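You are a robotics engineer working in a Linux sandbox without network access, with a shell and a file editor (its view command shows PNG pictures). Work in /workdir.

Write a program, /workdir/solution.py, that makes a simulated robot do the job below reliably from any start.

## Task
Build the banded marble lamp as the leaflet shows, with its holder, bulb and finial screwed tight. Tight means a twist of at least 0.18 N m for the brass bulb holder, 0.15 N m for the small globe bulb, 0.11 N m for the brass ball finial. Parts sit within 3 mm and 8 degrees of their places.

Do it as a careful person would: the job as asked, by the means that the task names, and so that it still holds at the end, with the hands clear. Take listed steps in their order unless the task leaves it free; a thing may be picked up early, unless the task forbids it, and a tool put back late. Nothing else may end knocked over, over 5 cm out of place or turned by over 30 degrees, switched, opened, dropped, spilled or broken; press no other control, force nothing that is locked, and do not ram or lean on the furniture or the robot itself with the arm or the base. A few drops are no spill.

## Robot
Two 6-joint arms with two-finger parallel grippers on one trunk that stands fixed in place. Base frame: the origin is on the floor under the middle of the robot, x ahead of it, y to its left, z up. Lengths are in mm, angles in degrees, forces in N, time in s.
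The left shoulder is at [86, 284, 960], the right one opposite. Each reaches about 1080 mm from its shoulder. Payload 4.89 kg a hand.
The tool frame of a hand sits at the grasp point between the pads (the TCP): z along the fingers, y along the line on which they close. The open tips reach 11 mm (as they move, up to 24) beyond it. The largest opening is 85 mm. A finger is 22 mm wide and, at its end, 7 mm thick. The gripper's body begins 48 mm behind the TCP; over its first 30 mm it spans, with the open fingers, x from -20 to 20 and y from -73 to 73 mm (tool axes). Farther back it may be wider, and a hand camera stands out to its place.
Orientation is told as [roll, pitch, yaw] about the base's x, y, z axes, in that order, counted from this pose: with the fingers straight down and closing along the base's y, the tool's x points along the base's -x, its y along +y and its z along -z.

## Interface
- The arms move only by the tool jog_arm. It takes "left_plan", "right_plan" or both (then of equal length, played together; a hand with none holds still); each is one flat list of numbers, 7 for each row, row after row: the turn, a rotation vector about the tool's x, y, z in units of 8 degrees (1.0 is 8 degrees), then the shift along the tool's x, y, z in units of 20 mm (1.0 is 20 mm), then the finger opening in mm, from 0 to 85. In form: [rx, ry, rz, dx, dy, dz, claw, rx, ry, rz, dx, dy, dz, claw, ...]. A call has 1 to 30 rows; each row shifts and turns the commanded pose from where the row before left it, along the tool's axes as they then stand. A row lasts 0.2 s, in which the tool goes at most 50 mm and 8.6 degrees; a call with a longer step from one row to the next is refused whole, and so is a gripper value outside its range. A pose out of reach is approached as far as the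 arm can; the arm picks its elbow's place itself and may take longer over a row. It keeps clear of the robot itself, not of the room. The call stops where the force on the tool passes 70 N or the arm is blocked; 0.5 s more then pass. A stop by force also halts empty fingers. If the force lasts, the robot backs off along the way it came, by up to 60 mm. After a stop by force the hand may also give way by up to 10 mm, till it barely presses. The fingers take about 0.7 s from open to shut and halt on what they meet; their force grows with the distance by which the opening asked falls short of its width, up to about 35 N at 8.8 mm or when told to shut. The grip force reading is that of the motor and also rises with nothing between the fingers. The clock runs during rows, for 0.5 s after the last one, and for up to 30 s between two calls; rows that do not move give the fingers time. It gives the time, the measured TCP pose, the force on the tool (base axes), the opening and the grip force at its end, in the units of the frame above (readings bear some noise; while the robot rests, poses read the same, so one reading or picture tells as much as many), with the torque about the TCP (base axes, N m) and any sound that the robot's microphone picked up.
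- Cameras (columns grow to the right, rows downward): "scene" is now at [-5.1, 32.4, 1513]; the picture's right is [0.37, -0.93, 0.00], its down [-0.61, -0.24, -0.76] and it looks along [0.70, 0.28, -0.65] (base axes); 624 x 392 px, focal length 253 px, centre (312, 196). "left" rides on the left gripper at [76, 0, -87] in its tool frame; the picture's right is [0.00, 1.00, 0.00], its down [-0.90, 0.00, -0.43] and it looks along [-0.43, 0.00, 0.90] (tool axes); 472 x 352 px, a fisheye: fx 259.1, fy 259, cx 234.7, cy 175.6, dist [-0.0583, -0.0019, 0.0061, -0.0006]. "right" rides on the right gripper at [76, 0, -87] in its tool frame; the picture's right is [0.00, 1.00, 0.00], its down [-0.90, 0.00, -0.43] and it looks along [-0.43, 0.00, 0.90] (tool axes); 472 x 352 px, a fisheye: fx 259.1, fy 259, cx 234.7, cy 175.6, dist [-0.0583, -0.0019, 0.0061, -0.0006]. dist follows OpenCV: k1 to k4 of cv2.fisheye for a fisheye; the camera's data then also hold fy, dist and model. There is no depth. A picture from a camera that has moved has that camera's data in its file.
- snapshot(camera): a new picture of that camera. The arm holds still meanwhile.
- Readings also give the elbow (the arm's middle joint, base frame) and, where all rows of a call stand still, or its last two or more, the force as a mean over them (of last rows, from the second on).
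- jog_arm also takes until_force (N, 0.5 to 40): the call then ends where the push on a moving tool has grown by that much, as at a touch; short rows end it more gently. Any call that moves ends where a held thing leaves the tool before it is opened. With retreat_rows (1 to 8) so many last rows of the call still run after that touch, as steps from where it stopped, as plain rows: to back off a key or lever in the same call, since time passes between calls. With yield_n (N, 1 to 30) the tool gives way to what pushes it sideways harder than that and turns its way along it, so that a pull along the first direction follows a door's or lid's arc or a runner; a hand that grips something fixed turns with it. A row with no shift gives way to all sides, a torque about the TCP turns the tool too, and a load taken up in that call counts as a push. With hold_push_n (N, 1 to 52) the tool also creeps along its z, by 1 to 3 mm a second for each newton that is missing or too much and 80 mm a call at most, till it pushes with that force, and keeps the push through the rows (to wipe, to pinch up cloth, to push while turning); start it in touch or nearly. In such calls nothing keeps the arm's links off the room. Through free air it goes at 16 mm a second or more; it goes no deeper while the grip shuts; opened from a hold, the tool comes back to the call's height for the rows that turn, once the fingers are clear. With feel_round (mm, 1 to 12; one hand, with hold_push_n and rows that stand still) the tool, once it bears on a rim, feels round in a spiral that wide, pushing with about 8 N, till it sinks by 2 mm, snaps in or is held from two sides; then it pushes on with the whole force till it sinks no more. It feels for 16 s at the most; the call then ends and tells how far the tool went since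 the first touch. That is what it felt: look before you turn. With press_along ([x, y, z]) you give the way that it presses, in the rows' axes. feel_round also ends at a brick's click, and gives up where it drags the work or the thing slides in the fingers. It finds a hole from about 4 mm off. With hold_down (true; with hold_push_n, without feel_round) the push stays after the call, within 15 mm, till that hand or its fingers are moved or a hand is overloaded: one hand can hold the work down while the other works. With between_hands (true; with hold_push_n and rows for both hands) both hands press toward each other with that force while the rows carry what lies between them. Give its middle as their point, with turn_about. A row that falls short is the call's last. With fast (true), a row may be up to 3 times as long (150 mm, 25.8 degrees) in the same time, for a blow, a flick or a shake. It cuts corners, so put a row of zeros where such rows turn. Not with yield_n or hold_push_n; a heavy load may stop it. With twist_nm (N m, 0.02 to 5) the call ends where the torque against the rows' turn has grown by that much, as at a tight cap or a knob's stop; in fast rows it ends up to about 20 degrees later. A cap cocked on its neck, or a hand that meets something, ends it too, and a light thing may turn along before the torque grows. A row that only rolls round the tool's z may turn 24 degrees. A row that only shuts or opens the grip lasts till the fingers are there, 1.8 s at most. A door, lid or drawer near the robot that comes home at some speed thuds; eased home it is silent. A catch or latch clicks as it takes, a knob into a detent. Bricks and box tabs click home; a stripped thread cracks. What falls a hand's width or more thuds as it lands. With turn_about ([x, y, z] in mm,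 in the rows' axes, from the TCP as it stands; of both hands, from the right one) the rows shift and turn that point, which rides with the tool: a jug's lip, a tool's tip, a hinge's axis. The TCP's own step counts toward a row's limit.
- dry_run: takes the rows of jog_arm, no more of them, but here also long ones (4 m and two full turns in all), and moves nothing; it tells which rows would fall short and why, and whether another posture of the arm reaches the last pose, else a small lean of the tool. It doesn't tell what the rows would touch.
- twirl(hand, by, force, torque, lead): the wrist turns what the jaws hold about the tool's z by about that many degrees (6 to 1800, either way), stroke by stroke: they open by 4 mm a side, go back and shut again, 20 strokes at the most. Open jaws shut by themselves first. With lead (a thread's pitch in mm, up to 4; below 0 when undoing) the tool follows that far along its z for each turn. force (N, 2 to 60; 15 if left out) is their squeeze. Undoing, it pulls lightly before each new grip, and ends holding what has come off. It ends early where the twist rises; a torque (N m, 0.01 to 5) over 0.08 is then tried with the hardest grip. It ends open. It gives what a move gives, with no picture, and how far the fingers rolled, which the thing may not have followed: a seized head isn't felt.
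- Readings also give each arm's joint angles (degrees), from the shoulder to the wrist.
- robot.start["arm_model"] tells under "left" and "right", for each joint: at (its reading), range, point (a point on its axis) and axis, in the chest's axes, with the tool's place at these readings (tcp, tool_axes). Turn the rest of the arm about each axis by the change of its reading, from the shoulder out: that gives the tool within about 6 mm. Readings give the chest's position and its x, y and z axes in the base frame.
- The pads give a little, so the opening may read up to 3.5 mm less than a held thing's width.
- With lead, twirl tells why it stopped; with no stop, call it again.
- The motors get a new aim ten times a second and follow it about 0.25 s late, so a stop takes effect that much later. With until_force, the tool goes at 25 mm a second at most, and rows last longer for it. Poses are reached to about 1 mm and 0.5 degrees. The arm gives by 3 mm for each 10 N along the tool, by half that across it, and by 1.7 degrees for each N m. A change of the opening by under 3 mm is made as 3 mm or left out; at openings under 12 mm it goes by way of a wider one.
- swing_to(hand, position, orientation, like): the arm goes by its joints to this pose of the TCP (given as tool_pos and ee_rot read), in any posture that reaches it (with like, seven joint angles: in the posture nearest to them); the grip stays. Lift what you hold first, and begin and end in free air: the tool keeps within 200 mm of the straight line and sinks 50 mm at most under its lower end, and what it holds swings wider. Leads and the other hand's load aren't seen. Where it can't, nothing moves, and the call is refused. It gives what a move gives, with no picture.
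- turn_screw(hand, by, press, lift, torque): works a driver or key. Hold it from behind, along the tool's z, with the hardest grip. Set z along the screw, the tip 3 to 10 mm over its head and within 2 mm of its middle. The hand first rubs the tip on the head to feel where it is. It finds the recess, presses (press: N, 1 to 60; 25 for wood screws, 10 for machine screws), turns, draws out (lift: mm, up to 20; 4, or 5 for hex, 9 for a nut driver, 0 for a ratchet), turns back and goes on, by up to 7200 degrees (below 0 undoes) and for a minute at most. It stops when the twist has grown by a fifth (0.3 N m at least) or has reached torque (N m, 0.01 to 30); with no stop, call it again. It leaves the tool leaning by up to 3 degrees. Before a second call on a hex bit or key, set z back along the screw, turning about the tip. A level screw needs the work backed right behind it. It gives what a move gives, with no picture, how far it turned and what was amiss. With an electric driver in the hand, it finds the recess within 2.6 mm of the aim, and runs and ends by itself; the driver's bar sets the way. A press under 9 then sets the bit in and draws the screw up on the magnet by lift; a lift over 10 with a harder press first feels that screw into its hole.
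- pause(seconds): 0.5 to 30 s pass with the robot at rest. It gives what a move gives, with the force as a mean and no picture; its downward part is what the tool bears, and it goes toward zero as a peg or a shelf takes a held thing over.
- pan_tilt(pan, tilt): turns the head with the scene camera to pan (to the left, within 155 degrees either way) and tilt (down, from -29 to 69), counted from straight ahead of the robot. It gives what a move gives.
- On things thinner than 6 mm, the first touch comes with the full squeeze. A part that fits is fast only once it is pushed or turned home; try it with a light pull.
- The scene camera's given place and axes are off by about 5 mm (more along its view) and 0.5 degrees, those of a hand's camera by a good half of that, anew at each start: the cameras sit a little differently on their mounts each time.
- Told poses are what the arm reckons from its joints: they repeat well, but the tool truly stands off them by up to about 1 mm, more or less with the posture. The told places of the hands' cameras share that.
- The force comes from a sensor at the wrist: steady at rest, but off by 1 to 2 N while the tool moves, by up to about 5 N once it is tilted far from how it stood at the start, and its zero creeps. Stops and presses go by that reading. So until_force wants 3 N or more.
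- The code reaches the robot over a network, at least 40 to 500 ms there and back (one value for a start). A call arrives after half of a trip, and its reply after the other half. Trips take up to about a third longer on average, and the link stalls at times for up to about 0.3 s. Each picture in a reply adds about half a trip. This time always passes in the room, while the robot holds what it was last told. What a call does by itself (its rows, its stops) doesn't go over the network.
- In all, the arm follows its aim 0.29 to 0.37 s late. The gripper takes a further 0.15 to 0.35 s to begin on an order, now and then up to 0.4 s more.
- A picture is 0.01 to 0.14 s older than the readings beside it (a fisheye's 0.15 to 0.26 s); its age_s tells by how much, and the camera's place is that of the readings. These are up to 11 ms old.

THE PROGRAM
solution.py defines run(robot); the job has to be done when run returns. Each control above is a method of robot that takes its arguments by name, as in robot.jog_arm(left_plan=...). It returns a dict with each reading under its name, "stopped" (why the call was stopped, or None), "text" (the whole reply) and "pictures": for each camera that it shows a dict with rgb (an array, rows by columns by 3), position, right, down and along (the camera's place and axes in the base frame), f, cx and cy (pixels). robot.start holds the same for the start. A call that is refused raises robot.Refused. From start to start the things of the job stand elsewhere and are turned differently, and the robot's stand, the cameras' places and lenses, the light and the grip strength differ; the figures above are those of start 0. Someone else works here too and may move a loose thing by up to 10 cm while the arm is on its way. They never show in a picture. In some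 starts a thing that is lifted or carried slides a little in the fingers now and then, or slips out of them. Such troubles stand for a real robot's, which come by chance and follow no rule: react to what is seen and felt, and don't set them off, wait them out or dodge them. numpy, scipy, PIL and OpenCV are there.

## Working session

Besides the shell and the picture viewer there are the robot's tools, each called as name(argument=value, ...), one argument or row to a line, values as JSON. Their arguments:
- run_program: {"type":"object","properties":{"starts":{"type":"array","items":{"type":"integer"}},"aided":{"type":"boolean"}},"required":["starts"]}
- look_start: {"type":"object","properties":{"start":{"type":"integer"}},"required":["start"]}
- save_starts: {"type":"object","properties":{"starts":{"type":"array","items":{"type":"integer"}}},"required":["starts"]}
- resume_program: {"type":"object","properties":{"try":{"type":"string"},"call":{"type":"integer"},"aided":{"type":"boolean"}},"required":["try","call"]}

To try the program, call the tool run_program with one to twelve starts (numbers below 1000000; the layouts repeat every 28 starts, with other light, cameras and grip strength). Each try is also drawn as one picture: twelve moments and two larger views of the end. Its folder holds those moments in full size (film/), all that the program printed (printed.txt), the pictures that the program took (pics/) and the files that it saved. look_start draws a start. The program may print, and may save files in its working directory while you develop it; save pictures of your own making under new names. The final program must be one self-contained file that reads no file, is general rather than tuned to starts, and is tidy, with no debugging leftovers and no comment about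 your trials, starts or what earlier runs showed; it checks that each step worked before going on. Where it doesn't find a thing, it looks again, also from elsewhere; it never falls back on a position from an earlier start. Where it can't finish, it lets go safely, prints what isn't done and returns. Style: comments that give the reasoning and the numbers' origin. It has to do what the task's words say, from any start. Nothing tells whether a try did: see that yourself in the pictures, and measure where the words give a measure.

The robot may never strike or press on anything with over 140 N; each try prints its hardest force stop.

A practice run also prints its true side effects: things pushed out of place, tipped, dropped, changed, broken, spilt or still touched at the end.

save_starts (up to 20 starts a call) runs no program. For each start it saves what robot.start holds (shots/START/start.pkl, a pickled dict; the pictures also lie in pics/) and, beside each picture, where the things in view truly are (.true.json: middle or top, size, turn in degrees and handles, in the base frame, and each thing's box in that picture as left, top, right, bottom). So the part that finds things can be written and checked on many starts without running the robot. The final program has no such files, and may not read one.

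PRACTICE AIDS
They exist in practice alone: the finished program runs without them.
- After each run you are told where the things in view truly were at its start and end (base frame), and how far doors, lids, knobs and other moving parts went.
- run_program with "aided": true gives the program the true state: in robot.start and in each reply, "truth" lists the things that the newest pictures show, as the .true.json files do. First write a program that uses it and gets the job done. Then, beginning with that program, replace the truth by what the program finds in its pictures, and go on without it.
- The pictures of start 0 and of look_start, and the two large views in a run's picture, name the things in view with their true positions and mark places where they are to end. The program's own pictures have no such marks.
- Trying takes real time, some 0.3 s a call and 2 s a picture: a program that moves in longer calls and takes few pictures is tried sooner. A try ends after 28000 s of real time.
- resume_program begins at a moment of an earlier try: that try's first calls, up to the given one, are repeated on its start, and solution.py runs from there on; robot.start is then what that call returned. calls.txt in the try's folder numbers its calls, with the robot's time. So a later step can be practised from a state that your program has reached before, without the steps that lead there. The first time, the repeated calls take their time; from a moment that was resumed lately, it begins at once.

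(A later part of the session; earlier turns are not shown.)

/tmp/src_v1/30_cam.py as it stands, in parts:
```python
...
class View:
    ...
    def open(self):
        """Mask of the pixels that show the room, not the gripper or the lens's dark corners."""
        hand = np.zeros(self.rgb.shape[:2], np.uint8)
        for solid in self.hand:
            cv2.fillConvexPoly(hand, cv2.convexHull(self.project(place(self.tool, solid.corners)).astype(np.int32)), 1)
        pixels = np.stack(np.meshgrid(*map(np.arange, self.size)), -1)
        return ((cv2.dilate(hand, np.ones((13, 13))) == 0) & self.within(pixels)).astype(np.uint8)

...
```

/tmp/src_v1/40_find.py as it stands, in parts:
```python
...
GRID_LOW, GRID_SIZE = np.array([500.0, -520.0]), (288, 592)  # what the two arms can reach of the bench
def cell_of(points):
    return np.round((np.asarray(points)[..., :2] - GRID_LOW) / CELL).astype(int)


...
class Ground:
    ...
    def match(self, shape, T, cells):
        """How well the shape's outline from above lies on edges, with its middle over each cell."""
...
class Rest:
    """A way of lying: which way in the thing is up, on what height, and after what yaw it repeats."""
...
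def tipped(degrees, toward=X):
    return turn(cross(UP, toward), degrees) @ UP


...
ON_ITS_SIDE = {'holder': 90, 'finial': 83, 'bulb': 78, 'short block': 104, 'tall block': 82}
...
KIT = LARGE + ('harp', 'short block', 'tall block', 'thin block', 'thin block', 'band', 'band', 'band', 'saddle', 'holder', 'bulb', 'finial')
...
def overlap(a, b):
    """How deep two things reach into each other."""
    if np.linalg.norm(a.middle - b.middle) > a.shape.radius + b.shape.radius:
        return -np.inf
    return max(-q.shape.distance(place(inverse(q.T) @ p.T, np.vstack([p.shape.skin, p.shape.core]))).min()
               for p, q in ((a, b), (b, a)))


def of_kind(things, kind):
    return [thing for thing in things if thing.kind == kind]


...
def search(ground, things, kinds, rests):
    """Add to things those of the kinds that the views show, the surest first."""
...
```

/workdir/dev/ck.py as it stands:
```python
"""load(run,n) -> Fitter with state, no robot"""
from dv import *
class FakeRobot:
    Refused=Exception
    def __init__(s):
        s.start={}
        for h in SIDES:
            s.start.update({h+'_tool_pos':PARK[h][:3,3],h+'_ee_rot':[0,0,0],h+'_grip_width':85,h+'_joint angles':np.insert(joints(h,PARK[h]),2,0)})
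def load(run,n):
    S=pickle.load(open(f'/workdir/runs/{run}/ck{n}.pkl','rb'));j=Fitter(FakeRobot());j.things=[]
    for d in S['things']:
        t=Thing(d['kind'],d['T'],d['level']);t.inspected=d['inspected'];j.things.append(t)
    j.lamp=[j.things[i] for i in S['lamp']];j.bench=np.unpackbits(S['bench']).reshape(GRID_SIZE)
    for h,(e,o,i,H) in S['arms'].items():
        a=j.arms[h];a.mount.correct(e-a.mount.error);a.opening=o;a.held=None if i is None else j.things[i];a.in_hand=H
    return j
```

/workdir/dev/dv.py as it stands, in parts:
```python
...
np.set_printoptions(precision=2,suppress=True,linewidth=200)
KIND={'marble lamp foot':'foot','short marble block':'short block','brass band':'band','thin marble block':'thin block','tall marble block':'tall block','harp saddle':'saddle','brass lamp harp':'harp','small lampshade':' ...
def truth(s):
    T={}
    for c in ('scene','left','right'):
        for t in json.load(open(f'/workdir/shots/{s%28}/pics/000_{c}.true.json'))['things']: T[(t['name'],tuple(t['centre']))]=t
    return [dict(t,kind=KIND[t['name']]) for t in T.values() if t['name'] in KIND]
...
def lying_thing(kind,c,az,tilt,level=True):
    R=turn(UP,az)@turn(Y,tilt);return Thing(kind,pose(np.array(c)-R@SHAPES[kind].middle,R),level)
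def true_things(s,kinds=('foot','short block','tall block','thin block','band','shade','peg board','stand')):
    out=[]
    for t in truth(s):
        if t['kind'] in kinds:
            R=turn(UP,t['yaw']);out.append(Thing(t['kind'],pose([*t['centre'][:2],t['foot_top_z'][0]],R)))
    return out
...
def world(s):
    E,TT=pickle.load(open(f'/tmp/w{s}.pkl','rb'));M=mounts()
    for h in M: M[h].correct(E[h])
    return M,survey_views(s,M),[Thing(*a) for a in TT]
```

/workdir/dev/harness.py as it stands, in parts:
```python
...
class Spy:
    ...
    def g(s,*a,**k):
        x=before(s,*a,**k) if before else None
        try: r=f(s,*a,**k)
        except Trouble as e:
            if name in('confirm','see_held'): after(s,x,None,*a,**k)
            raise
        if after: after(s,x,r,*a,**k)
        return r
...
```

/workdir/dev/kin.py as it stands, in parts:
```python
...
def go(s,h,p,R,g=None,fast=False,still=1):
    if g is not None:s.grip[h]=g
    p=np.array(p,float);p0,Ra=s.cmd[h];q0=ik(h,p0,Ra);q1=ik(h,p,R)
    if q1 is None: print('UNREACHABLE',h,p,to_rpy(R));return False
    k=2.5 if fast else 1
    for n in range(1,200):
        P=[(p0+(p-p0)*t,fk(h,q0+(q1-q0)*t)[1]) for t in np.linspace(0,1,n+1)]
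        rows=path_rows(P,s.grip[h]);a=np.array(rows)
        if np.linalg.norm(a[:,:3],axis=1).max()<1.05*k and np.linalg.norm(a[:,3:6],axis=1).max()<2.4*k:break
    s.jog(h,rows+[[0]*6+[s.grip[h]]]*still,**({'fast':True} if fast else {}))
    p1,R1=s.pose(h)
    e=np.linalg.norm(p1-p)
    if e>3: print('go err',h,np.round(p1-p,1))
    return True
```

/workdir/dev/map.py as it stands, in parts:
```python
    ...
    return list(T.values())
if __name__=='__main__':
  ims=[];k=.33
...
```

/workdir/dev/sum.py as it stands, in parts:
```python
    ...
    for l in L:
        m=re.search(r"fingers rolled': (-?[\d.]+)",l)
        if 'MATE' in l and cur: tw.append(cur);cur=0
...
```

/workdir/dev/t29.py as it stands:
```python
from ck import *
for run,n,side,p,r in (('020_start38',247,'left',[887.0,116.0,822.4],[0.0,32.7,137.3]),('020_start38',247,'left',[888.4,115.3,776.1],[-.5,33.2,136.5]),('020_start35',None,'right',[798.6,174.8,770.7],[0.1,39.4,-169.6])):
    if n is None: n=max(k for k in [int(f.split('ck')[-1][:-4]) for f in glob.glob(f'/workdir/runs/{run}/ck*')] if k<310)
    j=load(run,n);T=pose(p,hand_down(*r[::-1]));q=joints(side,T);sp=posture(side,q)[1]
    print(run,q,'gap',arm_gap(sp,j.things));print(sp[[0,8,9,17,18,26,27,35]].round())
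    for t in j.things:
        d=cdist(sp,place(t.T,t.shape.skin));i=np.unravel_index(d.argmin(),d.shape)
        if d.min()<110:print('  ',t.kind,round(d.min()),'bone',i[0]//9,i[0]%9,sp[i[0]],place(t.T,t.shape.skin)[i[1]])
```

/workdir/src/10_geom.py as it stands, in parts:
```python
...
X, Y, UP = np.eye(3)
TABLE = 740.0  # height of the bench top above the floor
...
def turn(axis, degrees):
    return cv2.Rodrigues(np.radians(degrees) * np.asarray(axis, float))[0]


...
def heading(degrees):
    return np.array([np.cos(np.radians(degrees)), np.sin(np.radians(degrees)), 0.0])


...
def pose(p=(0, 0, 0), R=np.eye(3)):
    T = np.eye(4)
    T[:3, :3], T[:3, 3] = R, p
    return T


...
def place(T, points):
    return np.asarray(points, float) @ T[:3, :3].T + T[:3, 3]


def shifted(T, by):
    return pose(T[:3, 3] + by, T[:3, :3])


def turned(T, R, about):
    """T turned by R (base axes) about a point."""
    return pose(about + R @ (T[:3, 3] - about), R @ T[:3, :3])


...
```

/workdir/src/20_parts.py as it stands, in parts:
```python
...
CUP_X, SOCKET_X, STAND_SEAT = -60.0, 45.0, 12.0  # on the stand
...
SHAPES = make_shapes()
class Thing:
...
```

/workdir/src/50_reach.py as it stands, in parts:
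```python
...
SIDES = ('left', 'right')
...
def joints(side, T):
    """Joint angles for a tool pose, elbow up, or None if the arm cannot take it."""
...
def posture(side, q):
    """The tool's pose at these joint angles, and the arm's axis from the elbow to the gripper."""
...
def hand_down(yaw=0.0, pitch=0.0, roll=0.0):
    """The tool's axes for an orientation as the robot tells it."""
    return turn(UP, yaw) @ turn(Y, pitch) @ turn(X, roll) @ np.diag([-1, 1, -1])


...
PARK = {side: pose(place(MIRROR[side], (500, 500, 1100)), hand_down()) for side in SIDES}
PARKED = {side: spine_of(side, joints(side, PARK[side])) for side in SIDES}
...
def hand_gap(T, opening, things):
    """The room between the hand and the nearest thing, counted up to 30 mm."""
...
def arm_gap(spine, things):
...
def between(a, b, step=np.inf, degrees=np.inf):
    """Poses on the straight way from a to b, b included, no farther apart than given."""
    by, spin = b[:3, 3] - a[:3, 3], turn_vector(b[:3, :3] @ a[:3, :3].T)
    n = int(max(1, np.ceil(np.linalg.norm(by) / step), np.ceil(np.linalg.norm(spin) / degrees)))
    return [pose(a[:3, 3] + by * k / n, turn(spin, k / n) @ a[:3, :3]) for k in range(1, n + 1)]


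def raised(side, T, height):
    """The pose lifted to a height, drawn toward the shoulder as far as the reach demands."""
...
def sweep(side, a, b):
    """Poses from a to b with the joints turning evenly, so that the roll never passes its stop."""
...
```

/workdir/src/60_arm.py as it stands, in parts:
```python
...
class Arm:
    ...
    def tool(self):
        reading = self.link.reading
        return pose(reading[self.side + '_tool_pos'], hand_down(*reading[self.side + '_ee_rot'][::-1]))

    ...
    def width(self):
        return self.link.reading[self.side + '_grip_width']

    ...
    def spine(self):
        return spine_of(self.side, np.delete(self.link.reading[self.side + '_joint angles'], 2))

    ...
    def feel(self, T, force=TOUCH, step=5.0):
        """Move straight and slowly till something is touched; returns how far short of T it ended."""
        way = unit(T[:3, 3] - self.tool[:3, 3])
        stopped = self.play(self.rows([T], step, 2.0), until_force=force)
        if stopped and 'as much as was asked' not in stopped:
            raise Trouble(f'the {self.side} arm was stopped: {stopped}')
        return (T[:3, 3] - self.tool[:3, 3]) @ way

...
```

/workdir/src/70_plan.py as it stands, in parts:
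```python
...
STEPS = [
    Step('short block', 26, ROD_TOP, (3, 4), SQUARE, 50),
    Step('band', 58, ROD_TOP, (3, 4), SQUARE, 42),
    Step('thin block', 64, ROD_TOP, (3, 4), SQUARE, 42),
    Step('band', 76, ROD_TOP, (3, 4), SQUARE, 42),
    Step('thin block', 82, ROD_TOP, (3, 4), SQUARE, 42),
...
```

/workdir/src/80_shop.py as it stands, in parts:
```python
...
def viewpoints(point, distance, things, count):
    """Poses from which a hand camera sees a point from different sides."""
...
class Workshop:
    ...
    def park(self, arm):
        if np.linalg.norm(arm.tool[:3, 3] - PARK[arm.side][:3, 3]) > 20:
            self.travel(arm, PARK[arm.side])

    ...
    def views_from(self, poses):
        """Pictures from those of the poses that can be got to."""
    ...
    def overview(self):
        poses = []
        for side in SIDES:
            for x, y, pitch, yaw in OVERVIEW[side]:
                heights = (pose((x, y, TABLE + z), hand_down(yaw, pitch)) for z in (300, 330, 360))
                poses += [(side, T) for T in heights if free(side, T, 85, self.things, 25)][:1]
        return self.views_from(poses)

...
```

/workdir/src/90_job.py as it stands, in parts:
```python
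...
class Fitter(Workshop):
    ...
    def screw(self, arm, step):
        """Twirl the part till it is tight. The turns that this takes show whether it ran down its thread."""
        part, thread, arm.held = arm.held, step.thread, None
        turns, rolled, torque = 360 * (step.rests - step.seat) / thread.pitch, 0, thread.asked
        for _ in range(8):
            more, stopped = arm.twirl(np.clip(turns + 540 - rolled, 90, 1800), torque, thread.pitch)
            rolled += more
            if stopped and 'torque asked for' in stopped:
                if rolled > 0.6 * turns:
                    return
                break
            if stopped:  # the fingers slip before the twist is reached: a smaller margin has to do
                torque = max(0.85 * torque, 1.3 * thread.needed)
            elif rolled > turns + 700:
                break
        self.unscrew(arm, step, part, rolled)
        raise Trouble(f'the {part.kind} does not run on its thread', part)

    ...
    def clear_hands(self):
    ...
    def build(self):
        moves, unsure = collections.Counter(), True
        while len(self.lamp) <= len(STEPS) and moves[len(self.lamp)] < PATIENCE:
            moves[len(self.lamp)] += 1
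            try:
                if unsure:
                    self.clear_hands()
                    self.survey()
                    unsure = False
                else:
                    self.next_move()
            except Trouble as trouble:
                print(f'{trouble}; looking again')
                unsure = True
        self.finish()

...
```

```bash
cd /workdir; python3 - <<'E'
import re,glob
for s in range(28,40):
    kind=None;L=open(f'runs/020_start{s}/log.txt').read().split('\n')
    for l in L:
        m=re.search(r'PICK (.*?) (left|right) lean (\S+)',l)
        if m: kind=m.group(1)+' '+m.group(3);t0=int(re.match(r'\[\d+ (\d+)',l).group(1))
        if 'held moved' in l:
            v=[[float(x) for x in g.split()] for g in re.findall(r'\[([-\d. e]+)\]',l[l.index(']')+1:])]
            sup=re.search(r'sup (\S+) (\S+)',l).groups()
            big=max(map(abs,v[0]))>3 or (len(v)>2 and max(map(abs,v[2]))>3.5) or float(sup[1])<0.4
            if big: print(s,kind,re.sub(r' +',' ',l)[:170])
        if 'slipped' in l: print(s,kind,l)
E
```

```text
30 thin block 3 [125 300s] held moved [-0.1 -0.4 -3.4] [-0.1 0. -0. ] sup 0.52 0.63 err [-0.1 -0.3 0.7] tilt 0/3 yaw -0.3
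30 thin block 3 [159 389s] TROUBLE the thin block has slipped out
30 tall block 3 [234 567s] held moved [-0. -0.6 2.1] [-0.2 0. 0. ] sup 0.13 0.2 err [-1.3 4.3 16.3] tilt 0/2 yaw -1.8
30 tall block 3 [245 616s] held moved [ 0.3 -0.7 6.4] [-0.1 -0. 0.1] sup 0.3 0.49 err [-1. 5.4 15.5] tilt 6/0 yaw -0.0
30 tall block 3 [250 640s] held moved [-0.1 -0.4 0.6] [-0. -0. -0.] sup 0.15 0.15 err [-2.3 3.2 16. ] tilt 0/7 yaw 0.4
30 tall block 3 [271 740s] held moved [0.5 1.5 0.9] [-0.1 0. 0.1] sup 0.14 0.31 err [-0.1 6.7 7.2] tilt 5/1 yaw -0.0
30 tall block 3 [274 754s] held moved [ 0. 0.7 -3.2] [0. 0. 0.] sup 0.35 0.35 err [-0.4 6.8 4.2] tilt 5/1 yaw -0.5
30 saddle 0 [285 781s] TROUBLE the saddle has slipped out
31 harp 0 [310 984s] TROUBLE the harp has slipped out
32 saddle 0 [259 669s] TROUBLE the saddle has slipped out
34 tall block 3 [210 589s] TROUBLE the tall block has slipped out
37 foot 2 [73 187s] held moved [-0. 3.3 -1.3] [2.6 0. 0. ] sup 0.16 0.37 err [ 0.2 2.3 44.7] tilt 3/0 yaw -0.1
37 foot 2 [76 192s] TROUBLE the foot has slipped out
37 short block 3 [130 315s] held moved [0. 1.4 1.7] [-0.1 -0. -0. ] sup 0.51 0.59 err [0.6 1.1 7.9] tilt 1/1 yaw 0.3
37 short block 3 [137 333s] held moved [ 0.2 -0.2 1.4] [ 0.1 0. -0. ] sup 0 0 err [0.9 1. 9.5] tilt 1/1 yaw -0.4
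37 short block 3 [140 351s] held moved [-0. -0.1 0.9] [ 0. -0. 0.] sup 0.49 0.51 err [ 0.5 1.4 11.3] tilt 0/0 yaw 0.0
37 short block 3 [143 360s] held moved [-0.2 -0.3 2. ] [ 0.2 -0. 0. ] sup 0.6 0.69 err [-0.2 1.1 12.9] tilt 0/0 yaw 0.1
37 short block 3 [154 392s] held moved [-0.2 0. 0. ] [ 0.1 -0. 0. ] sup 0.67 0.68 err [ 0.4 1.2 13.3] tilt 0/0 yaw 0.2
37 short block 3 [166 438s] held moved [-0.1 -0.2 0.1] [ 0. -0. 0.] sup 0.71 0.71 err [-0.4 -1.1 14.1] tilt 0/0 yaw 0.2
37 short block 3 [171 446s] held moved [-0. -0. -0.] [-0. 0. -0.] sup 0.69 0.69 err [-0.4 -0.5 13.4] tilt 0/1 yaw -0.0
37 short block 3 [176 454s] held moved [ 0. -0. 0.1] [-0. 0.1 0. ] sup 0.72 0.72 err [-1. -0.6 14.1] tilt 0/0 yaw -0.5
37 short block 3 [181 464s] held moved [-0.2 0. 0. ] [-0. 0. 0.] sup 0.69 0.7 err [-1.3 -0.5 14.3] tilt 0/1 yaw -0.1
37 short block 3 [186 472s] held moved [ 0.1 0. -0.1] [-0. 0. -0.] sup 0.7 0.7 err [-0.5 -1.3 14.5] tilt 0/1 yaw 0.0
37 short block 3 [191 482s] held moved [ 0.1 0.1 -3.4] [-0.1 0.2 -0. ] sup 0.55 0.68 err [-0.4 -1.2 15.3] tilt 1/0 yaw -0.2
37 short block 3 [196 493s] held moved [-0.8 0.2 -2.7] [-0. 0.1 -0. ] sup 0.54 0.65 err [-1.9 -0.4 12.8] tilt 0/0 yaw -0.1
37 short block 3 [201 504s] held moved [0.6 0.1 2.8] [-0.1 0.2 -0. ] sup 0.59 0.64 err [-1. -1.5 15.8] tilt 0/0 yaw -0.2
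37 short block 3 [206 513s] held moved [-0.2 -0.2 -0.5] [-0. 0.1 -0. ] sup 0.59 0.61 err [-0.8 -2. 15.2] tilt 0/0 yaw -0.5
37 short block 3 [211 521s] held moved [-0.1 -0.1 -0.1] [-0.1 0.2 -0. ] sup 0.64 0.63 err [-0.5 -2. 15.7] tilt 1/1 yaw -0.4
37 short block 3 [216 532s] held moved [-0.2 0.1 -1.6] [-0. 0. 0.] sup 0.62 0.63 err [-1.8 -1.2 13.6] tilt 0/0 yaw 0.2
37 short block 3 [221 540s] held moved [ 0.1 -0. 0.8] [ 0. 0.1 -0. ] sup 0.59 0.61 err [-1.7 -1.2 14.7] tilt 0/0 yaw 0.3
```

```bash
cd /workdir/dev; python3 lk.py 020_start37 130 137 176 020_start30 234 245 271 -k 2 -c 3 -b tcp:150
```

```text
(no output)
```

View /tmp/m.png

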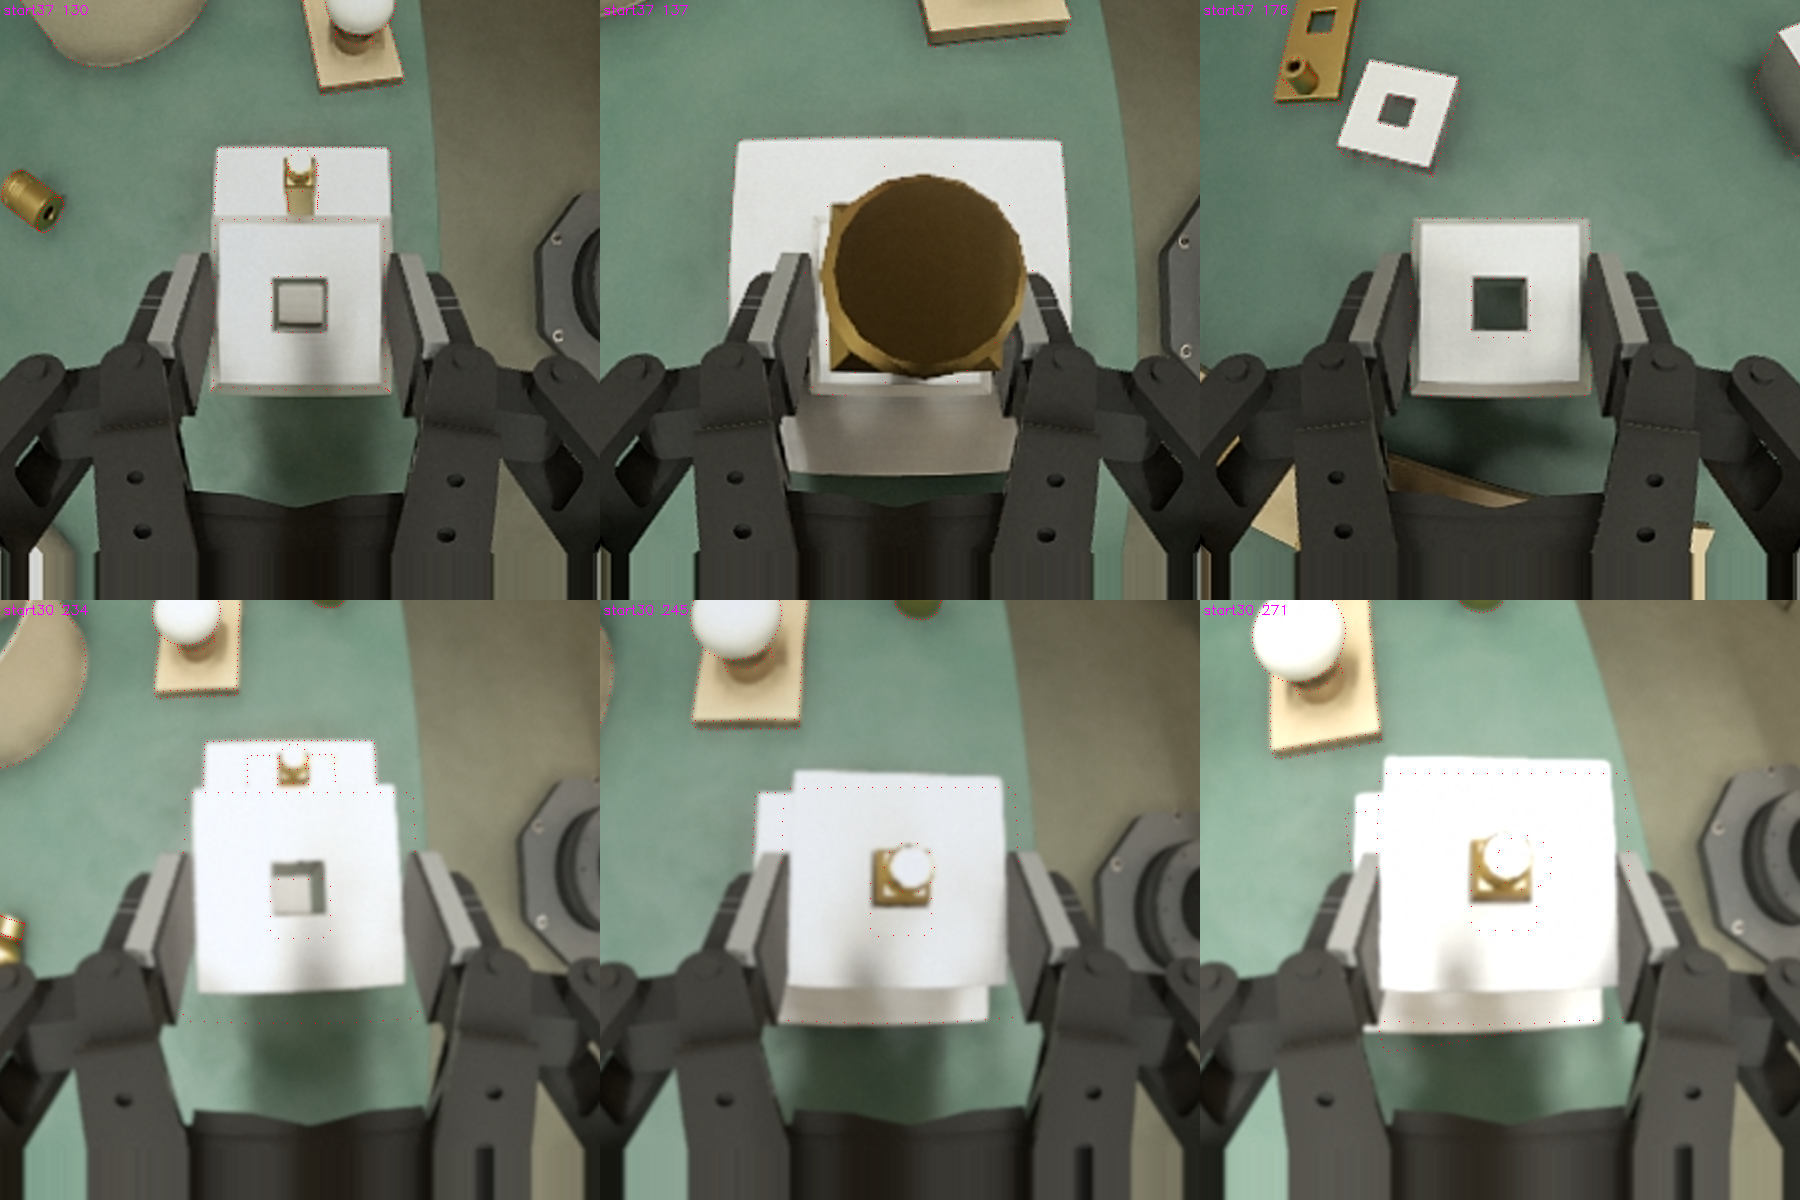

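```bash
cd /workdir/dev; cat > sim.py <<'E'
"""Offline kinematic sim of the planning logic with perfect perception. sim.py [-v] [-d dropchance] seeds..."""
from dv import *
import traceback
np.set_printoptions(precision=0)
BENCH=np.unpackbits(pickle.load(open(sorted(glob.glob('/workdir/runs/020_start28/ck*'))[-1],'rb'))['bench']).reshape(GRID_SIZE)
def first_ck(run):
    ns=sorted(int(f.split('ck')[-1][:-4]) for f in glob.glob(f'/workdir/runs/{run}/ck*'))
    return next(S for S in (pickle.load(open(f'/workdir/runs/{run}/ck{n}.pkl','rb')) for n in ns) if S['things'])
def real_worlds():
    W={}
    for f in sorted(glob.glob('/workdir/runs/0[2-9]*_start*/ck0.pkl')):
        run=f.split('/')[-2];W.setdefault(int(run.split('start')[1])%28,[]).append(run)
    return W
REAL=real_worlds()
def make_world(s,rng):
    for run in REAL.get(s%28,[]):
        S=first_ck(run)
        if len(S['things'])==len(KIT): return [Thing(d['kind'],d['T'],d['level']) for d in S['things']],np.unpackbits(S['bench']).reshape(GRID_SIZE)
    TH=true_things(s,('foot','short block','tall block','thin block','band','shade','peg board','stand','harp'))
    st,hp=of_kind(TH,'stand')[0],of_kind(TH,'harp')[0]
    if (hp.middle-st.middle)@st.T[:3,0]<0: st.T=st.T@pose(R=turn(UP,180))
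    hp.T=st.T@pose((SOCKET_X,0,STAND_SEAT))
    for t in truth(s):
        if t['kind'] in('holder','bulb','finial','saddle'):
            best=None
            for k in range(200):
                az=rng.uniform(0,360)
                if t['kind']=='saddle':
                    R=turn(heading(az),t['tilt'])@turn(UP,t['yaw']);c=Thing('saddle',pose(np.array(t['centre'])-R@SHAPES['saddle'].middle,R),t['tilt']<2)
                else: c=lying_thing(t['kind'],t['centre'],az,t['tilt'])
                low=place(c.T,c.shape.corners)[:,2].min()-TABLE
                o=max(max(overlap(c,x) for x in TH),-low)
                if best is None or o<best[0]:best=o,c
                if o<0.5:break
            TH.append(best[1])
    return TH,BENCH
class Fake:
    Refused=type('Refused',(Exception,),{})
    def __init__(s):
        s.T={h:PARK[h] for h in SIDES};s.w={h:85. for h in SIDES};s.t=0;s.grip=0;s.start=s.read()
    def read(s,stopped=None,**k):
        r=dict(stopped=stopped,**k)
        for h in SIDES:
            y,p,ro=Rotation.from_matrix(s.T[h][:3,:3]@np.diag([-1,1,-1])).as_euler('ZYX',degrees=True)
            q=joints(h,s.T[h]);s.__dict__.setdefault('q',{})
            if q is not None:s.q[h]=q
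            r.update({h+'_tool_pos':s.T[h][:3,3],h+'_ee_rot':[ro,p,y],h+'_grip_width':s.w[h],h+'_joint angles':np.insert(s.q[h],2,0)})
        return r
    def jog_arm(s,left_plan=None,right_plan=None,until_force=None,**k):
        h='left' if left_plan else 'right';rows=np.reshape(left_plan or right_plan,(-1,7));arm=s.job.arms[h];s.t+=.2*len(rows)+1
        for r in rows:
            T=s.T[h]@pose(r[3:6]*20,turn(r[:3]*8,1))
            s.w[h]=s.grip if r[6]==0 else r[6]
            if arm.held is not None and until_force and T[2,3]<s.T[h][2,3]-.01:
                under=s.floor-(T@arm.in_hand)[2,3]
                if under>0: s.T[h]=shifted(T,under*UP);return s.read('as much as was asked')
            s.T[h]=T
            if joints(h,T) is None: s.job.say('   UNREACHABLE',h,T[:3,3]);s.job.bad+=1
            if arm.held is not None and not until_force and s.job.rng.random()<s.job.chance: s.job.drop(arm);s.w[h]=s.grip=0;return s.read('the held thing left the tool')
        return s.read()
    def twirl(s,hand,by,**k):
        s.w[hand]+=8;s.t+=60;return s.read('torque asked for',**{'fingers rolled':5000})
Arm.look=lambda s:None
class Sim(Fitter):
    def __init__(j,seed,verbose,chance=0):
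        j.r=Fake();super().__init__(j.r);j.r.job=j;j.rng=np.random.default_rng(seed);j.world,j.bench=make_world(seed,j.rng)
        j.verbose,j.chance,j.picks,j.bad,j.log,j.troubles=verbose,chance,0,0,[],[];j.things=list(j.world)
    def say(j,*a):
        j.log.append(' '.join(map(str,a)))
        if j.verbose:print(f'{time.process_time():.1f}',*a)
    def survey(j):
        views=j.overview();j.say('survey',len(views))
        if len(views)<9:j.bad+=1
        if len(j.lamp)==1:j.lamp=[]
        j.things=list(j.world)
        for t in j.things:t.doubted=False
        j.lost_at=None
    def confirm(j,*a):pass
    def check_seated(j,*a):pass
    def vanished(j,*a):return []
    def see_held(j,*a):return 1
    def inspect(j,t):
        if not(t.inspected or t.level and t.kind!='holder'):
            if len(j.views_from(viewpoints(t.middle,175,j.things,2)))<2:j.say('   FEW VIEWS',t.kind);j.bad+=1
        t.inspected=True
    def drop(j,arm):
        t=arm.held;rests=[UP]*3+[-UP]*(t.kind not in('finial','shade','foot'))+[X,Y]*('block' in t.kind)
        if t.kind in ON_ITS_SIDE:rests=[tipped(ON_ITS_SIDE[t.kind],a) for a in (X,Y)]*2+([] if t.kind=='bulb' else rests[2:4])
        if t.kind=='harp':rests=[Y]
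        if t.kind in('foot','shade'):rests=[UP]
        p=(j.r.T[arm.side]@arm.in_hand)[:3,3]*[1,1,0];rest=Rest(t.kind,rests[j.rng.integers(len(rests))],360).T
        for k in range(500):
            c=Thing(t.kind,shifted(turned(rest,turn(UP,j.rng.uniform(0,360)),np.zeros(3)),p+np.r_[j.rng.normal(0,15+k/4,2),0]))
            if max(overlap(c,x) for x in j.world if x is not t)<0 and j.bench[tuple(np.clip(cell_of(c.middle),0,np.subtract(GRID_SIZE,1)))]:break
        j.world[j.world.index(t)]=c;j.say('DROP',t.kind,c.middle,c.T[2,:3]*100)
    def pick(j,arm,part,grip):
        j.picks+=1;j.r.grip=grip.width;j.say('pick',part.kind,arm.side,grip.lean,part.middle);super().pick(arm,part,grip)
    def put(j,arm,T):
        j.r.floor=T[2,3];j.say('  put',T[:3,3],T[2,:3]*100);super().put(arm,T)
    def mate(j,arm,step,goal):
        j.r.floor=TABLE+step.rests;j.say('  mate',step.kind,step.seat);return super().mate(arm,step,goal)
    def finish(j):
        try:
            j.clear_hands()
            for arm in j.arms.values():j.park(arm)
        except Trouble as e:j.say('FINISH',e);j.bad+=1
def play(seed,verbose=False,chance=0):
    j=Sim(seed,verbose,chance);t0=time.process_time()
    globals()['print']=lambda *a,**k:(j.troubles.append(str(a[0]).replace('; looking again','')),j.say('TROUBLE',*a)) if 'looking again' in str(a[0]) else __builtins__.print(*a,**k) if not isinstance(__builtins__,dict) else __builtins__['print'](*a,**k)
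    j.build()
    tr=collections.Counter(t for t in j.troubles if 'slipped' not in t)
    print(seed,'OK  ' if len(j.lamp)>len(STEPS) else f'FAIL at {len(j.lamp)}','picks',j.picks,f'sim {j.r.t:.0f}s cpu {time.process_time()-t0:.0f}s','bad',j.bad,dict(tr) or '',[l[5:] for l in j.log if l.startswith('DROP')] or '',flush=True)
    return j
if __name__=='__main__':
    a=sys.argv[1:];v='-v' in a;a=[x for x in a if x!='-v'];c=0
    if '-d' in a:i=a.index('-d');c=float(a[i+1]);del a[i:i+2]
    for s in a: play(int(s),v,c)
E
timeout 550 python3 sim.py -v 0
```

```text
1.0 survey 13
2.4 pick holder right 4 [671.  26. 755.]
2.5   put [ 730. -350.  740.] [  0.   0. 100.]
3.7 pick bulb right -3 [800. -15. 758.]
3.8   mate bulb 12.0
5.0 pick foot left 3 [953.   3. 821.]
5.1   put [706.  60. 740.] [  0.   0. 100.]
5.2 pick short block left 3 [904. 267. 756.]
5.3   mate short block 26
5.3 pick band left 3 [657. 520. 761.]
5.4   mate band 58
5.5 pick thin block left 3 [742. 194. 746.]
5.5   mate thin block 64
5.6 pick band left 3 [656. 445. 761.]
5.7   mate band 76
5.8 pick thin block left 3 [823. 639. 746.]
5.9   mate thin block 82
6.0 pick band left 3 [654. 370. 761.]
6.0   mate band 94
6.2 pick tall block left 3 [911. 435. 762.]
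6.2   mate tall block 100
6.4 pick saddle left 0 [770. 358. 751.]
6.4   mate saddle 144
6.7 pick holder right 0 [ 730. -350.  760.]
6.8   mate holder 150
7.3 pick bulb left 0 [670. -77. 788.]
7.4   mate bulb 168
7.7 pick finial left 5 [839. 191. 752.]
7.8   put [810. 230. 740.] [  0.   0. 100.]
8.0 pick harp left 0 [ 680. -182.  817.]
8.1   mate harp 150
8.2 pick shade right 0 [ 854. -196.  794.]
8.3   mate shade 166
8.6 pick finial left 0 [810. 230. 760.]
8.7   mate finial 268.5
0 OK   picks 17 sim 997s cpu 8s bad 0  
```

```bash
cd /workdir/dev; export OMP_NUM_THREADS=1 OPENBLAS_NUM_THREADS=1; (timeout 560 python3 sim.py $(seq 0 2 27) > /tmp/a.txt 2>&1 &  timeout 560 python3 sim.py $(seq 1 2 27) > /tmp/b.txt 2>&1; wait); sort -n /tmp/a.txt /tmp/b.txt | cut -c1-200
```

```text
0 OK   picks 17 sim 997s cpu 8s bad 0  
no grip on the finial is free; looking again
no grip on the finial is free; looking again
no grip on the finial is free; looking again
no grip on the finial is free; looking again
no grip on the finial is free; looking again
no grip on the finial is free; looking again
no grip on the finial is free; looking again
no grip on the finial is free; looking again
no grip on the finial is free; looking again
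no grip on the finial is free; looking again
no grip on the finial is free; looking again
no grip on the finial is free; looking again
no grip on the finial is free; looking again
no grip on the finial is free; looking again
no grip on the finial is free; looking again
no grip on the finial is free; looking again
no grip on the finial is free; looking again
no grip on the finial is free; looking again
no grip on the harp is free; looking again
no grip on the harp is free; looking again
no grip on the harp is free; looking again
no grip on the harp is free; looking again
no grip on the harp is free; looking again
no grip on the harp is free; looking again
no grip on the holder is free; looking again
no grip on the holder is free; looking again
no grip on the holder is free; looking again
no grip on the holder is free; looking again
no grip on the holder is free; looking again
no grip on the holder is free; looking again
no grip on the holder is free; looking again
no grip on the holder is free; looking again
no grip on the holder is free; looking again
no grip on the holder is free; looking again
no grip on the holder is free; looking again
no grip on the holder is free; looking again
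no grip on the saddle is free; looking again
no grip on the saddle is free; looking again
no grip on the saddle is free; looking again
no grip on the saddle is free; looking again
no grip on the saddle is free; looking again
no grip on the saddle is free; looking again
no grip on the saddle is free; looking again
no grip on the saddle is free; looking again
no grip on the saddle is free; looking again
no grip on the saddle is free; looking again
no grip on the saddle is free; looking again
no grip on the saddle is free; looking again
no grip on the saddle is free; looking again
no grip on the saddle is free; looking again
no grip on the saddle is free; looking again
no grip on the saddle is free; looking again
no grip on the saddle is free; looking again
no grip on the saddle is free; looking again
no grip on the thin block is free; looking again
no grip on the thin block is free; looking again
no grip on the thin block is free; looking again
no grip on the thin block is free; looking again
no grip on the thin block is free; looking again
no grip on the thin block is free; looking again
the left arm finds no free way; looking again
the left arm finds no free way; looking again
the left arm finds no free way; looking again
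the left arm finds no free way; looking again
the left arm finds no free way; looking again
the left arm finds no free way; looking again
the left arm finds no free way; looking again
the left arm finds no free way; looking again
the left arm finds no free way; looking again
the left arm finds no free way; looking again
the left arm finds no free way; looking again
the left arm finds no free way; looking again
the left arm finds no free way; looking again
the left arm finds no free way; looking again
the left arm finds no free way; looking again
the left arm finds no free way; looking again
the left arm finds no free way; looking again
the left arm finds no free way; looking again
the left arm finds no free way; looking again
the left arm finds no free way; looking again
the left arm finds no free way; looking again
the left arm finds no free way; looking again
the left arm finds no free way; looking again
the left arm finds no free way; looking again
the left arm finds no free way; looking again
the left arm finds no free way; looking again
the left arm finds no free way; looking again
the left arm finds no free way; looking again
the right arm finds no free way; looking again
the right arm finds no free way; looking again
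the right arm finds no free way; looking again
the right arm finds no free way; looking again
the right arm finds no free way; looking again
the right arm finds no free way; looking again
the right arm finds no free way; looking again
the right arm finds no free way; looking again
the right arm finds no free way; looking again
the right arm finds no free way; looking again
the right arm finds no free way; looking again
the right arm finds no free way; looking again
the right arm finds no free way; looking again
the right arm finds no free way; looking again
the right arm finds no free way; looking again
the right arm finds no free way; looking again
the right arm finds no free way; looking again
the right arm finds no free way; looking again
the right arm finds no free way; looking again
the right arm finds no free way; looking again
the right arm finds no free way; looking again
the right arm finds no free way; looking again
the right arm finds no free way; looking again
the right arm finds no free way; looking again
the right arm finds no free way; looking again
the right arm finds no free way; looking again
the right arm finds no free way; looking again
the right arm finds no free way; looking again
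the right arm finds no free way; looking again
the right arm finds no free way; looking again
the right arm finds no free way; looking again
the right arm finds no free way; looking again
the right arm finds no free way; looking again
the right arm finds no free way; looking again
the right arm finds no free way; looking again
the right arm finds no free way; looking again
the right arm finds no free way; looking again
the right arm finds no free way; looking again
the right arm finds no free way; looking again
the right arm finds no free way; looking again
the right arm finds no free way; looking again
the right arm finds no free way; looking again
the right arm finds no free way; looking again
the right arm finds no free way; looking again
the right arm finds no free way; looking again
the right arm finds no free way; looking again
the right arm finds no free way; looking again
the right arm finds no free way; looking again
the right arm finds no free way; looking again
the right arm finds no free way; looking again
the right arm finds no free way; looking again
the right arm finds no free way; looking again
the right arm finds no free way; looking again
1 FAIL at 5 picks 6 sim 702s cpu 6s bad 0  
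2 FAIL at 11 picks 14 sim 1148s cpu 9s bad 0  
3 FAIL at 11 picks 22 sim 1357s cpu 11s bad 0  
4 FAIL at 11 picks 15 sim 1158s cpu 9s bad 0  
5 FAIL at 11 picks 20 sim 1310s cpu 10s bad 0  
6 OK   picks 20 sim 1086s cpu 8s bad 0  
7 FAIL at 11 picks 20 sim 1372s cpu 10s bad 0  
8 FAIL at 8 picks 10 sim 879s cpu 9s bad 0  
9 FAIL at 9 picks 11 sim 898s cpu 8s bad 0  
10 FAIL at 11 picks 19 sim 1286s cpu 9s bad 0  
11 FAIL at 11 picks 14 sim 1169s cpu 75s bad 0  
12 FAIL at 11 picks 22 sim 1419s cpu 13s bad 0  
13 FAIL at 11 picks 22 sim 1398s cpu 14s bad 0  
14 FAIL at 8 picks 10 sim 876s cpu 8s bad 0  
15 FAIL at 11 picks 20 sim 1297s cpu 10s bad 0  
16 FAIL at 8 picks 9 sim 789s cpu 7s bad 0  
17 FAIL at 11 picks 22 sim 1383s cpu 13s bad 0  
18 FAIL at 11 picks 22 sim 1388s cpu 11s bad 0  
19 FAIL at 11 picks 20 sim 1336s cpu 10s bad 0  
20 OK   picks 17 sim 885s cpu 8s bad 0  
21 FAIL at 9 picks 11 sim 912s cpu 116s bad 0  
22 OK   picks 17 sim 892s cpu 6s bad 0  
23 FAIL at 11 picks 14 sim 1131s cpu 8s bad 0  
24 FAIL at 11 picks 20 sim 1343s cpu 12s bad 0  
25 FAIL at 11 picks 19 sim 1239s cpu 9s bad 0  
26 FAIL at 10 picks 18 sim 1172s cpu 9s bad 0  
27 FAIL at 11 picks 20 sim 1318s cpu 11s bad 0  
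```

```bash
cd /workdir/dev; python3 - <<'E'
s=open('sim.py').read()
a=s.index("    globals()['print']=");b=s.index("    j.build()")
s=s[:a]+"    global SIM;SIM=j\n"+s[b:]
s=s.replace("def play(seed,","""import builtins,dv
def spy_print(*a,**k):
    if 'looking again' in str(a[0]):SIM.troubles.append(str(a[0]).replace('; looking again',''));SIM.say('TROUBLE',*a)
dv.print=spy_print
def play(seed,""")
open('sim.py','w').write(s)
E
cat > simall.sh <<'E'
#!/bin/bash
# simall.sh from to [opts]
cd /workdir/dev; export OMP_NUM_THREADS=1 OPENBLAS_NUM_THREADS=1; a=$1; b=$2; shift 2
timeout 570 python3 sim.py "$@" $(seq $a 2 $b) > /tmp/a.txt 2>&1 & timeout 570 python3 sim.py "$@" $(seq $((a+1)) 2 $b) > /tmp/b.txt 2>&1; wait
sort -n /tmp/a.txt /tmp/b.txt > /tmp/all.txt
grep -v "OK .*bad 0  " /tmp/all.txt | grep -v "OK .*bad 0 $" | cut -c1-260 | head -40
awk '/OK/{n++;p+=$4;c+=$8;if($8+0>m)m=$8+0} END{print n" of "NR" ok, picks "p/n", cpu "c/n" max "m}' /tmp/all.txt
E
chmod +x simall.sh
cat > t31.py <<'E'
from ck import *
j=load('020_start39',70);T=pose((696,-214,823),hand_down(154.6,51.5,0));print(joints('left',T))
for h in range(860,1290,35):
    u=raised('left',T,h)
    print(h,None if u is None else (u[:3,3],joints('left',u)))
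    if u is not None:
        P=between(T,u,20)+sweep('left',u,raised('left',PARK['left'],h))
        print('   ',[None if joints('left',p) is None else int(min(hand_gap(p,45,j.things),arm_gap(posture('left',joints('left',p))[1],j.things)+10,cdist(posture('left',joints('left',p))[1],PARKED['right']).min()-130)) for p in P])
E
python3 t31.py
```

```text
None
860 None
895 None
930 None
965 None
1000 None
1035 None
1070 None
1105 None
1140 None
1175 None
1210 None
1245 None
1280 None
```

```bash
cd /workdir; python3 - <<'E'
import pickle
s=pickle.load(open('shots/0/start.pkl','rb'))
m=s['arm_model']['left']
for k,v in m.items():
    if k=='joints':
        for j in v: print(j)
    else: print(k,v)
E
grep -h "leant" runs/020_start*/log.txt | cut -c1-260 | head
```

```text
at [-10.71, 16.57, 0.0, 80.76, 97.3, 90.02, -10.71]
range [[-170.0, 170.0], [-95.0, 112.0], [0.0, 0.0], [2.0, 164.0], [-66.0, 273.0], [-170.0, 170.0], [-175.0, 175.0]]
point [[60.0, 420.0, 0.0], [85.6, 284.4, 0.0], [85.6, 284.4, 0.0], [180.4, 435.6, 407.4], [562.4, 507.9, 357.4], [586.0, 383.1, 357.4], [684.2, 401.7, 257.3]]
axis [[0.0, 0.0, -1.0], [-0.1858, 0.9826, 0.0], [0.0, 0.0, 0.0], [-0.1858, 0.9826, 0.0], [0.1858, -0.9826, 0.0], [0.9826, 0.1858, -0.0006], [0.0006, -0.0002, 1.0]]
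slides [False, False, False, False, False, False, False]
tcp [684.1, 401.7, 115.3]
tool_axes [[-1.0, 0.0001, 0.0006], [0.0001, 1.0, 0.0002], [-0.0006, 0.0002, -1.0]]
[310 918s]     jog_a r 4 {'until_force': 5.0} [798.6, 174.8, 770.7] [0.1, 39.4, -169.6] F [-0.9, -1.5, -2.6] T [0.26, -0.33, 0.18] w 59.2  {'the right forearm leant on something, up to 5 N': ''}
[249 813s]     jog_a l 4  [887.0, 116.0, 822.4] [0.0, 32.7, 137.3] F [0.8, -1.0, 1.8] T [0.2, 0.17, 0.01] w 40.9  {'the left forearm leant on something, up to 17 N': ''}
[251 815s]     jog_a l 8 {'until_force': 5.0} [888.4, 115.1, 786.2] [0.0, 32.8, 136.7] F [0.6, -1.3, 1.4] T [0.21, 0.12, 0.05] w 40.3  {'the left forearm leant on something, up to 8 N': ''}
[252 817s]     jog_a l 4 {'until_force': 5.0} [888.4, 115.3, 776.1] [-0.5, 33.2, 136.5] F [0.3, -1.0, 1.0] T [0.16, 0.07, 0.03] w 40.9  {'the left forearm leant on something, up to 33 N': '', 'hardest press of base, trunk or arm so far': '31 N'}
[253 820s]     jog_a l 9 {'until_force': 25} [887.2, 115.5, 812.4] [0.0, 32.8, 136.7] F [0.0, -1.2, 1.0] T [0.19, 0.03, 0.06] w 40.9  {'the left forearm leant on something, up to 33 N': '', 'hardest press of base, trunk or arm so far': '32 N'}
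[254 826s]     jog_a l 30  [748.6, 516.7, 1040.3] [-6.6, -5.4, 37.1] F [0.4, 0.1, 1.0] T [0.0, 0.07, 0.01] w 40.9  {'the left forearm leant on something, up to 6 N': '', 'hardest press of base, trunk or arm so far': '32 N'}
[342 1058s]     jog_a l 3  [888.2, 117.5, 821.3] [0.2, 32.5, 137.4] F [0.6, -1.5, 2.1] T [0.27, 0.16, 0.06] w 40.3  {'the left forearm leant on something, up to 19 N': '', 'hardest press of base, trunk or arm so far': '32 N'}
[344 1061s]     jog_a l 8 {'until_force': 5.0} [888.6, 115.8, 786.5] [0.1, 32.7, 137.9] F [0.8, -1.9, 1.9] T [0.3, 0.18, 0.06] w 40.3  {'the left forearm leant on something, up to 8 N': '', 'hardest press of base, trunk or arm so far': '32 N'}
[345 1063s]     jog_a l 4 {'until_force': 5.0} [889.2, 115.2, 776.2] [-0.6, 33.3, 137.1] F [0.1, -1.3, 1.2] T [0.19, 0.06, 0.06] w 40.3  {'the left forearm leant on something, up to 34 N': '', 'hardest press of base, trunk or arm so far': '34 N'}
[346 1065s]     jog_a l 9 {'until_force': 25} [887.1, 115.5, 812.3] [-0.1, 32.9, 137.3] F [0.6, -1.2, 1.4] T [0.19, 0.13, 0.02] w 40.9  {'the left forearm leant on something, up to 34 N': '', 'hardest press of base, trunk or arm so far': '34 N'}
```

```bash
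cd /workdir/dev; sed -i "s/if d.min()<110:print('  ',t.kind,round(d.min()),'bone',i\[0\]\/\/9,i\[0\]%9,sp\[i\[0\]\],place(t.T,t.shape.skin)\[i\[1\]\])/if d.min()<110:\n            v=place(t.T,t.shape.skin)[i[1]]-sp[8];u=unit(sp[8]-sp[0]);a=unit(sp[9]-sp[17]);print('  ',t.kind,round(d.min()),'bone',i[0]\/\/9,i[0]%9,'along',round(v@u),'outward',round(v@a),'across',round(v@cross(u,a)))/" t29.py; python3 t29.py
```

```text
020_start38 [  6.29  53.97  71.92 153.22  71.3  148.17] gap 0.08326148318321458
[[ 402.  382. 1210.]
 [ 717.  348.  980.]
 [ 718.  358.  980.]
 [ 703.  214.  980.]
 [ 689.  216.  973.]
 [ 791.  205. 1026.]
 [ 783.  212. 1043.]
 [ 833.  166.  938.]]
   foot 108 bone 1 2 along 106 outward -20 across -19
   tall block 107 bone 0 8 along 95 outward -3 across -50
   saddle 97 bone 1 0 along 95 outward 13 across -21
   holder 83 bone 1 2 along 83 outward -19 across -2
   bulb 62 bone 1 2 along 56 outward -21 across 26
020_start38 [  6.26  58.2   71.81 157.81  71.07 147.64] gap 6.448230836445354
[[ 419.  381. 1184.]
 [ 718.  348.  932.]
 [ 719.  358.  932.]
 [ 703.  215.  932.]
 [ 690.  216.  925.]
 [ 791.  205.  979.]
 [ 783.  212.  995.]
 [ 833.  166.  891.]]
   foot 80 bone 1 2 along 76 outward -21 across 26
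   tall block 68 bone 0 8 along 67 outward -3 across -6
   saddle 68 bone 1 0 along 68 outward 14 across 2
   holder 66 bone 1 2 along 51 outward -20 across 40
   bulb 62 bone 1 2 along 37 outward -21 across 50
   band 106 bone 1 1 along 100 outward -7 across -36
020_start35 [  34.57   69.11   53.93  159.86  105.16 -160.87] gap 3.1949783985525144
[[ 387. -195. 1112.]
 [ 658.   -8.  898.]
 [ 663.  -17.  898.]
 [ 582.  102.  898.]
 [ 572.   95.  889.]
 [ 647.  147.  958.]
 [ 635.  145.  973.]
 [ 713.  159.  877.]]
   foot 75 bone 1 0 along 61 outward 42 across -29
   thin block 101 bone 1 0 along 85 outward 46 across 43
   saddle 64 bone 1 0 along 49 outward 45 across -22
   thin block 87 bone 1 0 along 75 outward 46 across 28
   tall block 55 bone 1 0 along 45 outward 40 across -13
   band 96 bone 1 0 along 80 outward 46 across 38
   band 82 bone 1 0 along 70 outward 46 across 23
   holder 68 bone 1 0 along 49 outward 38 across -38
```

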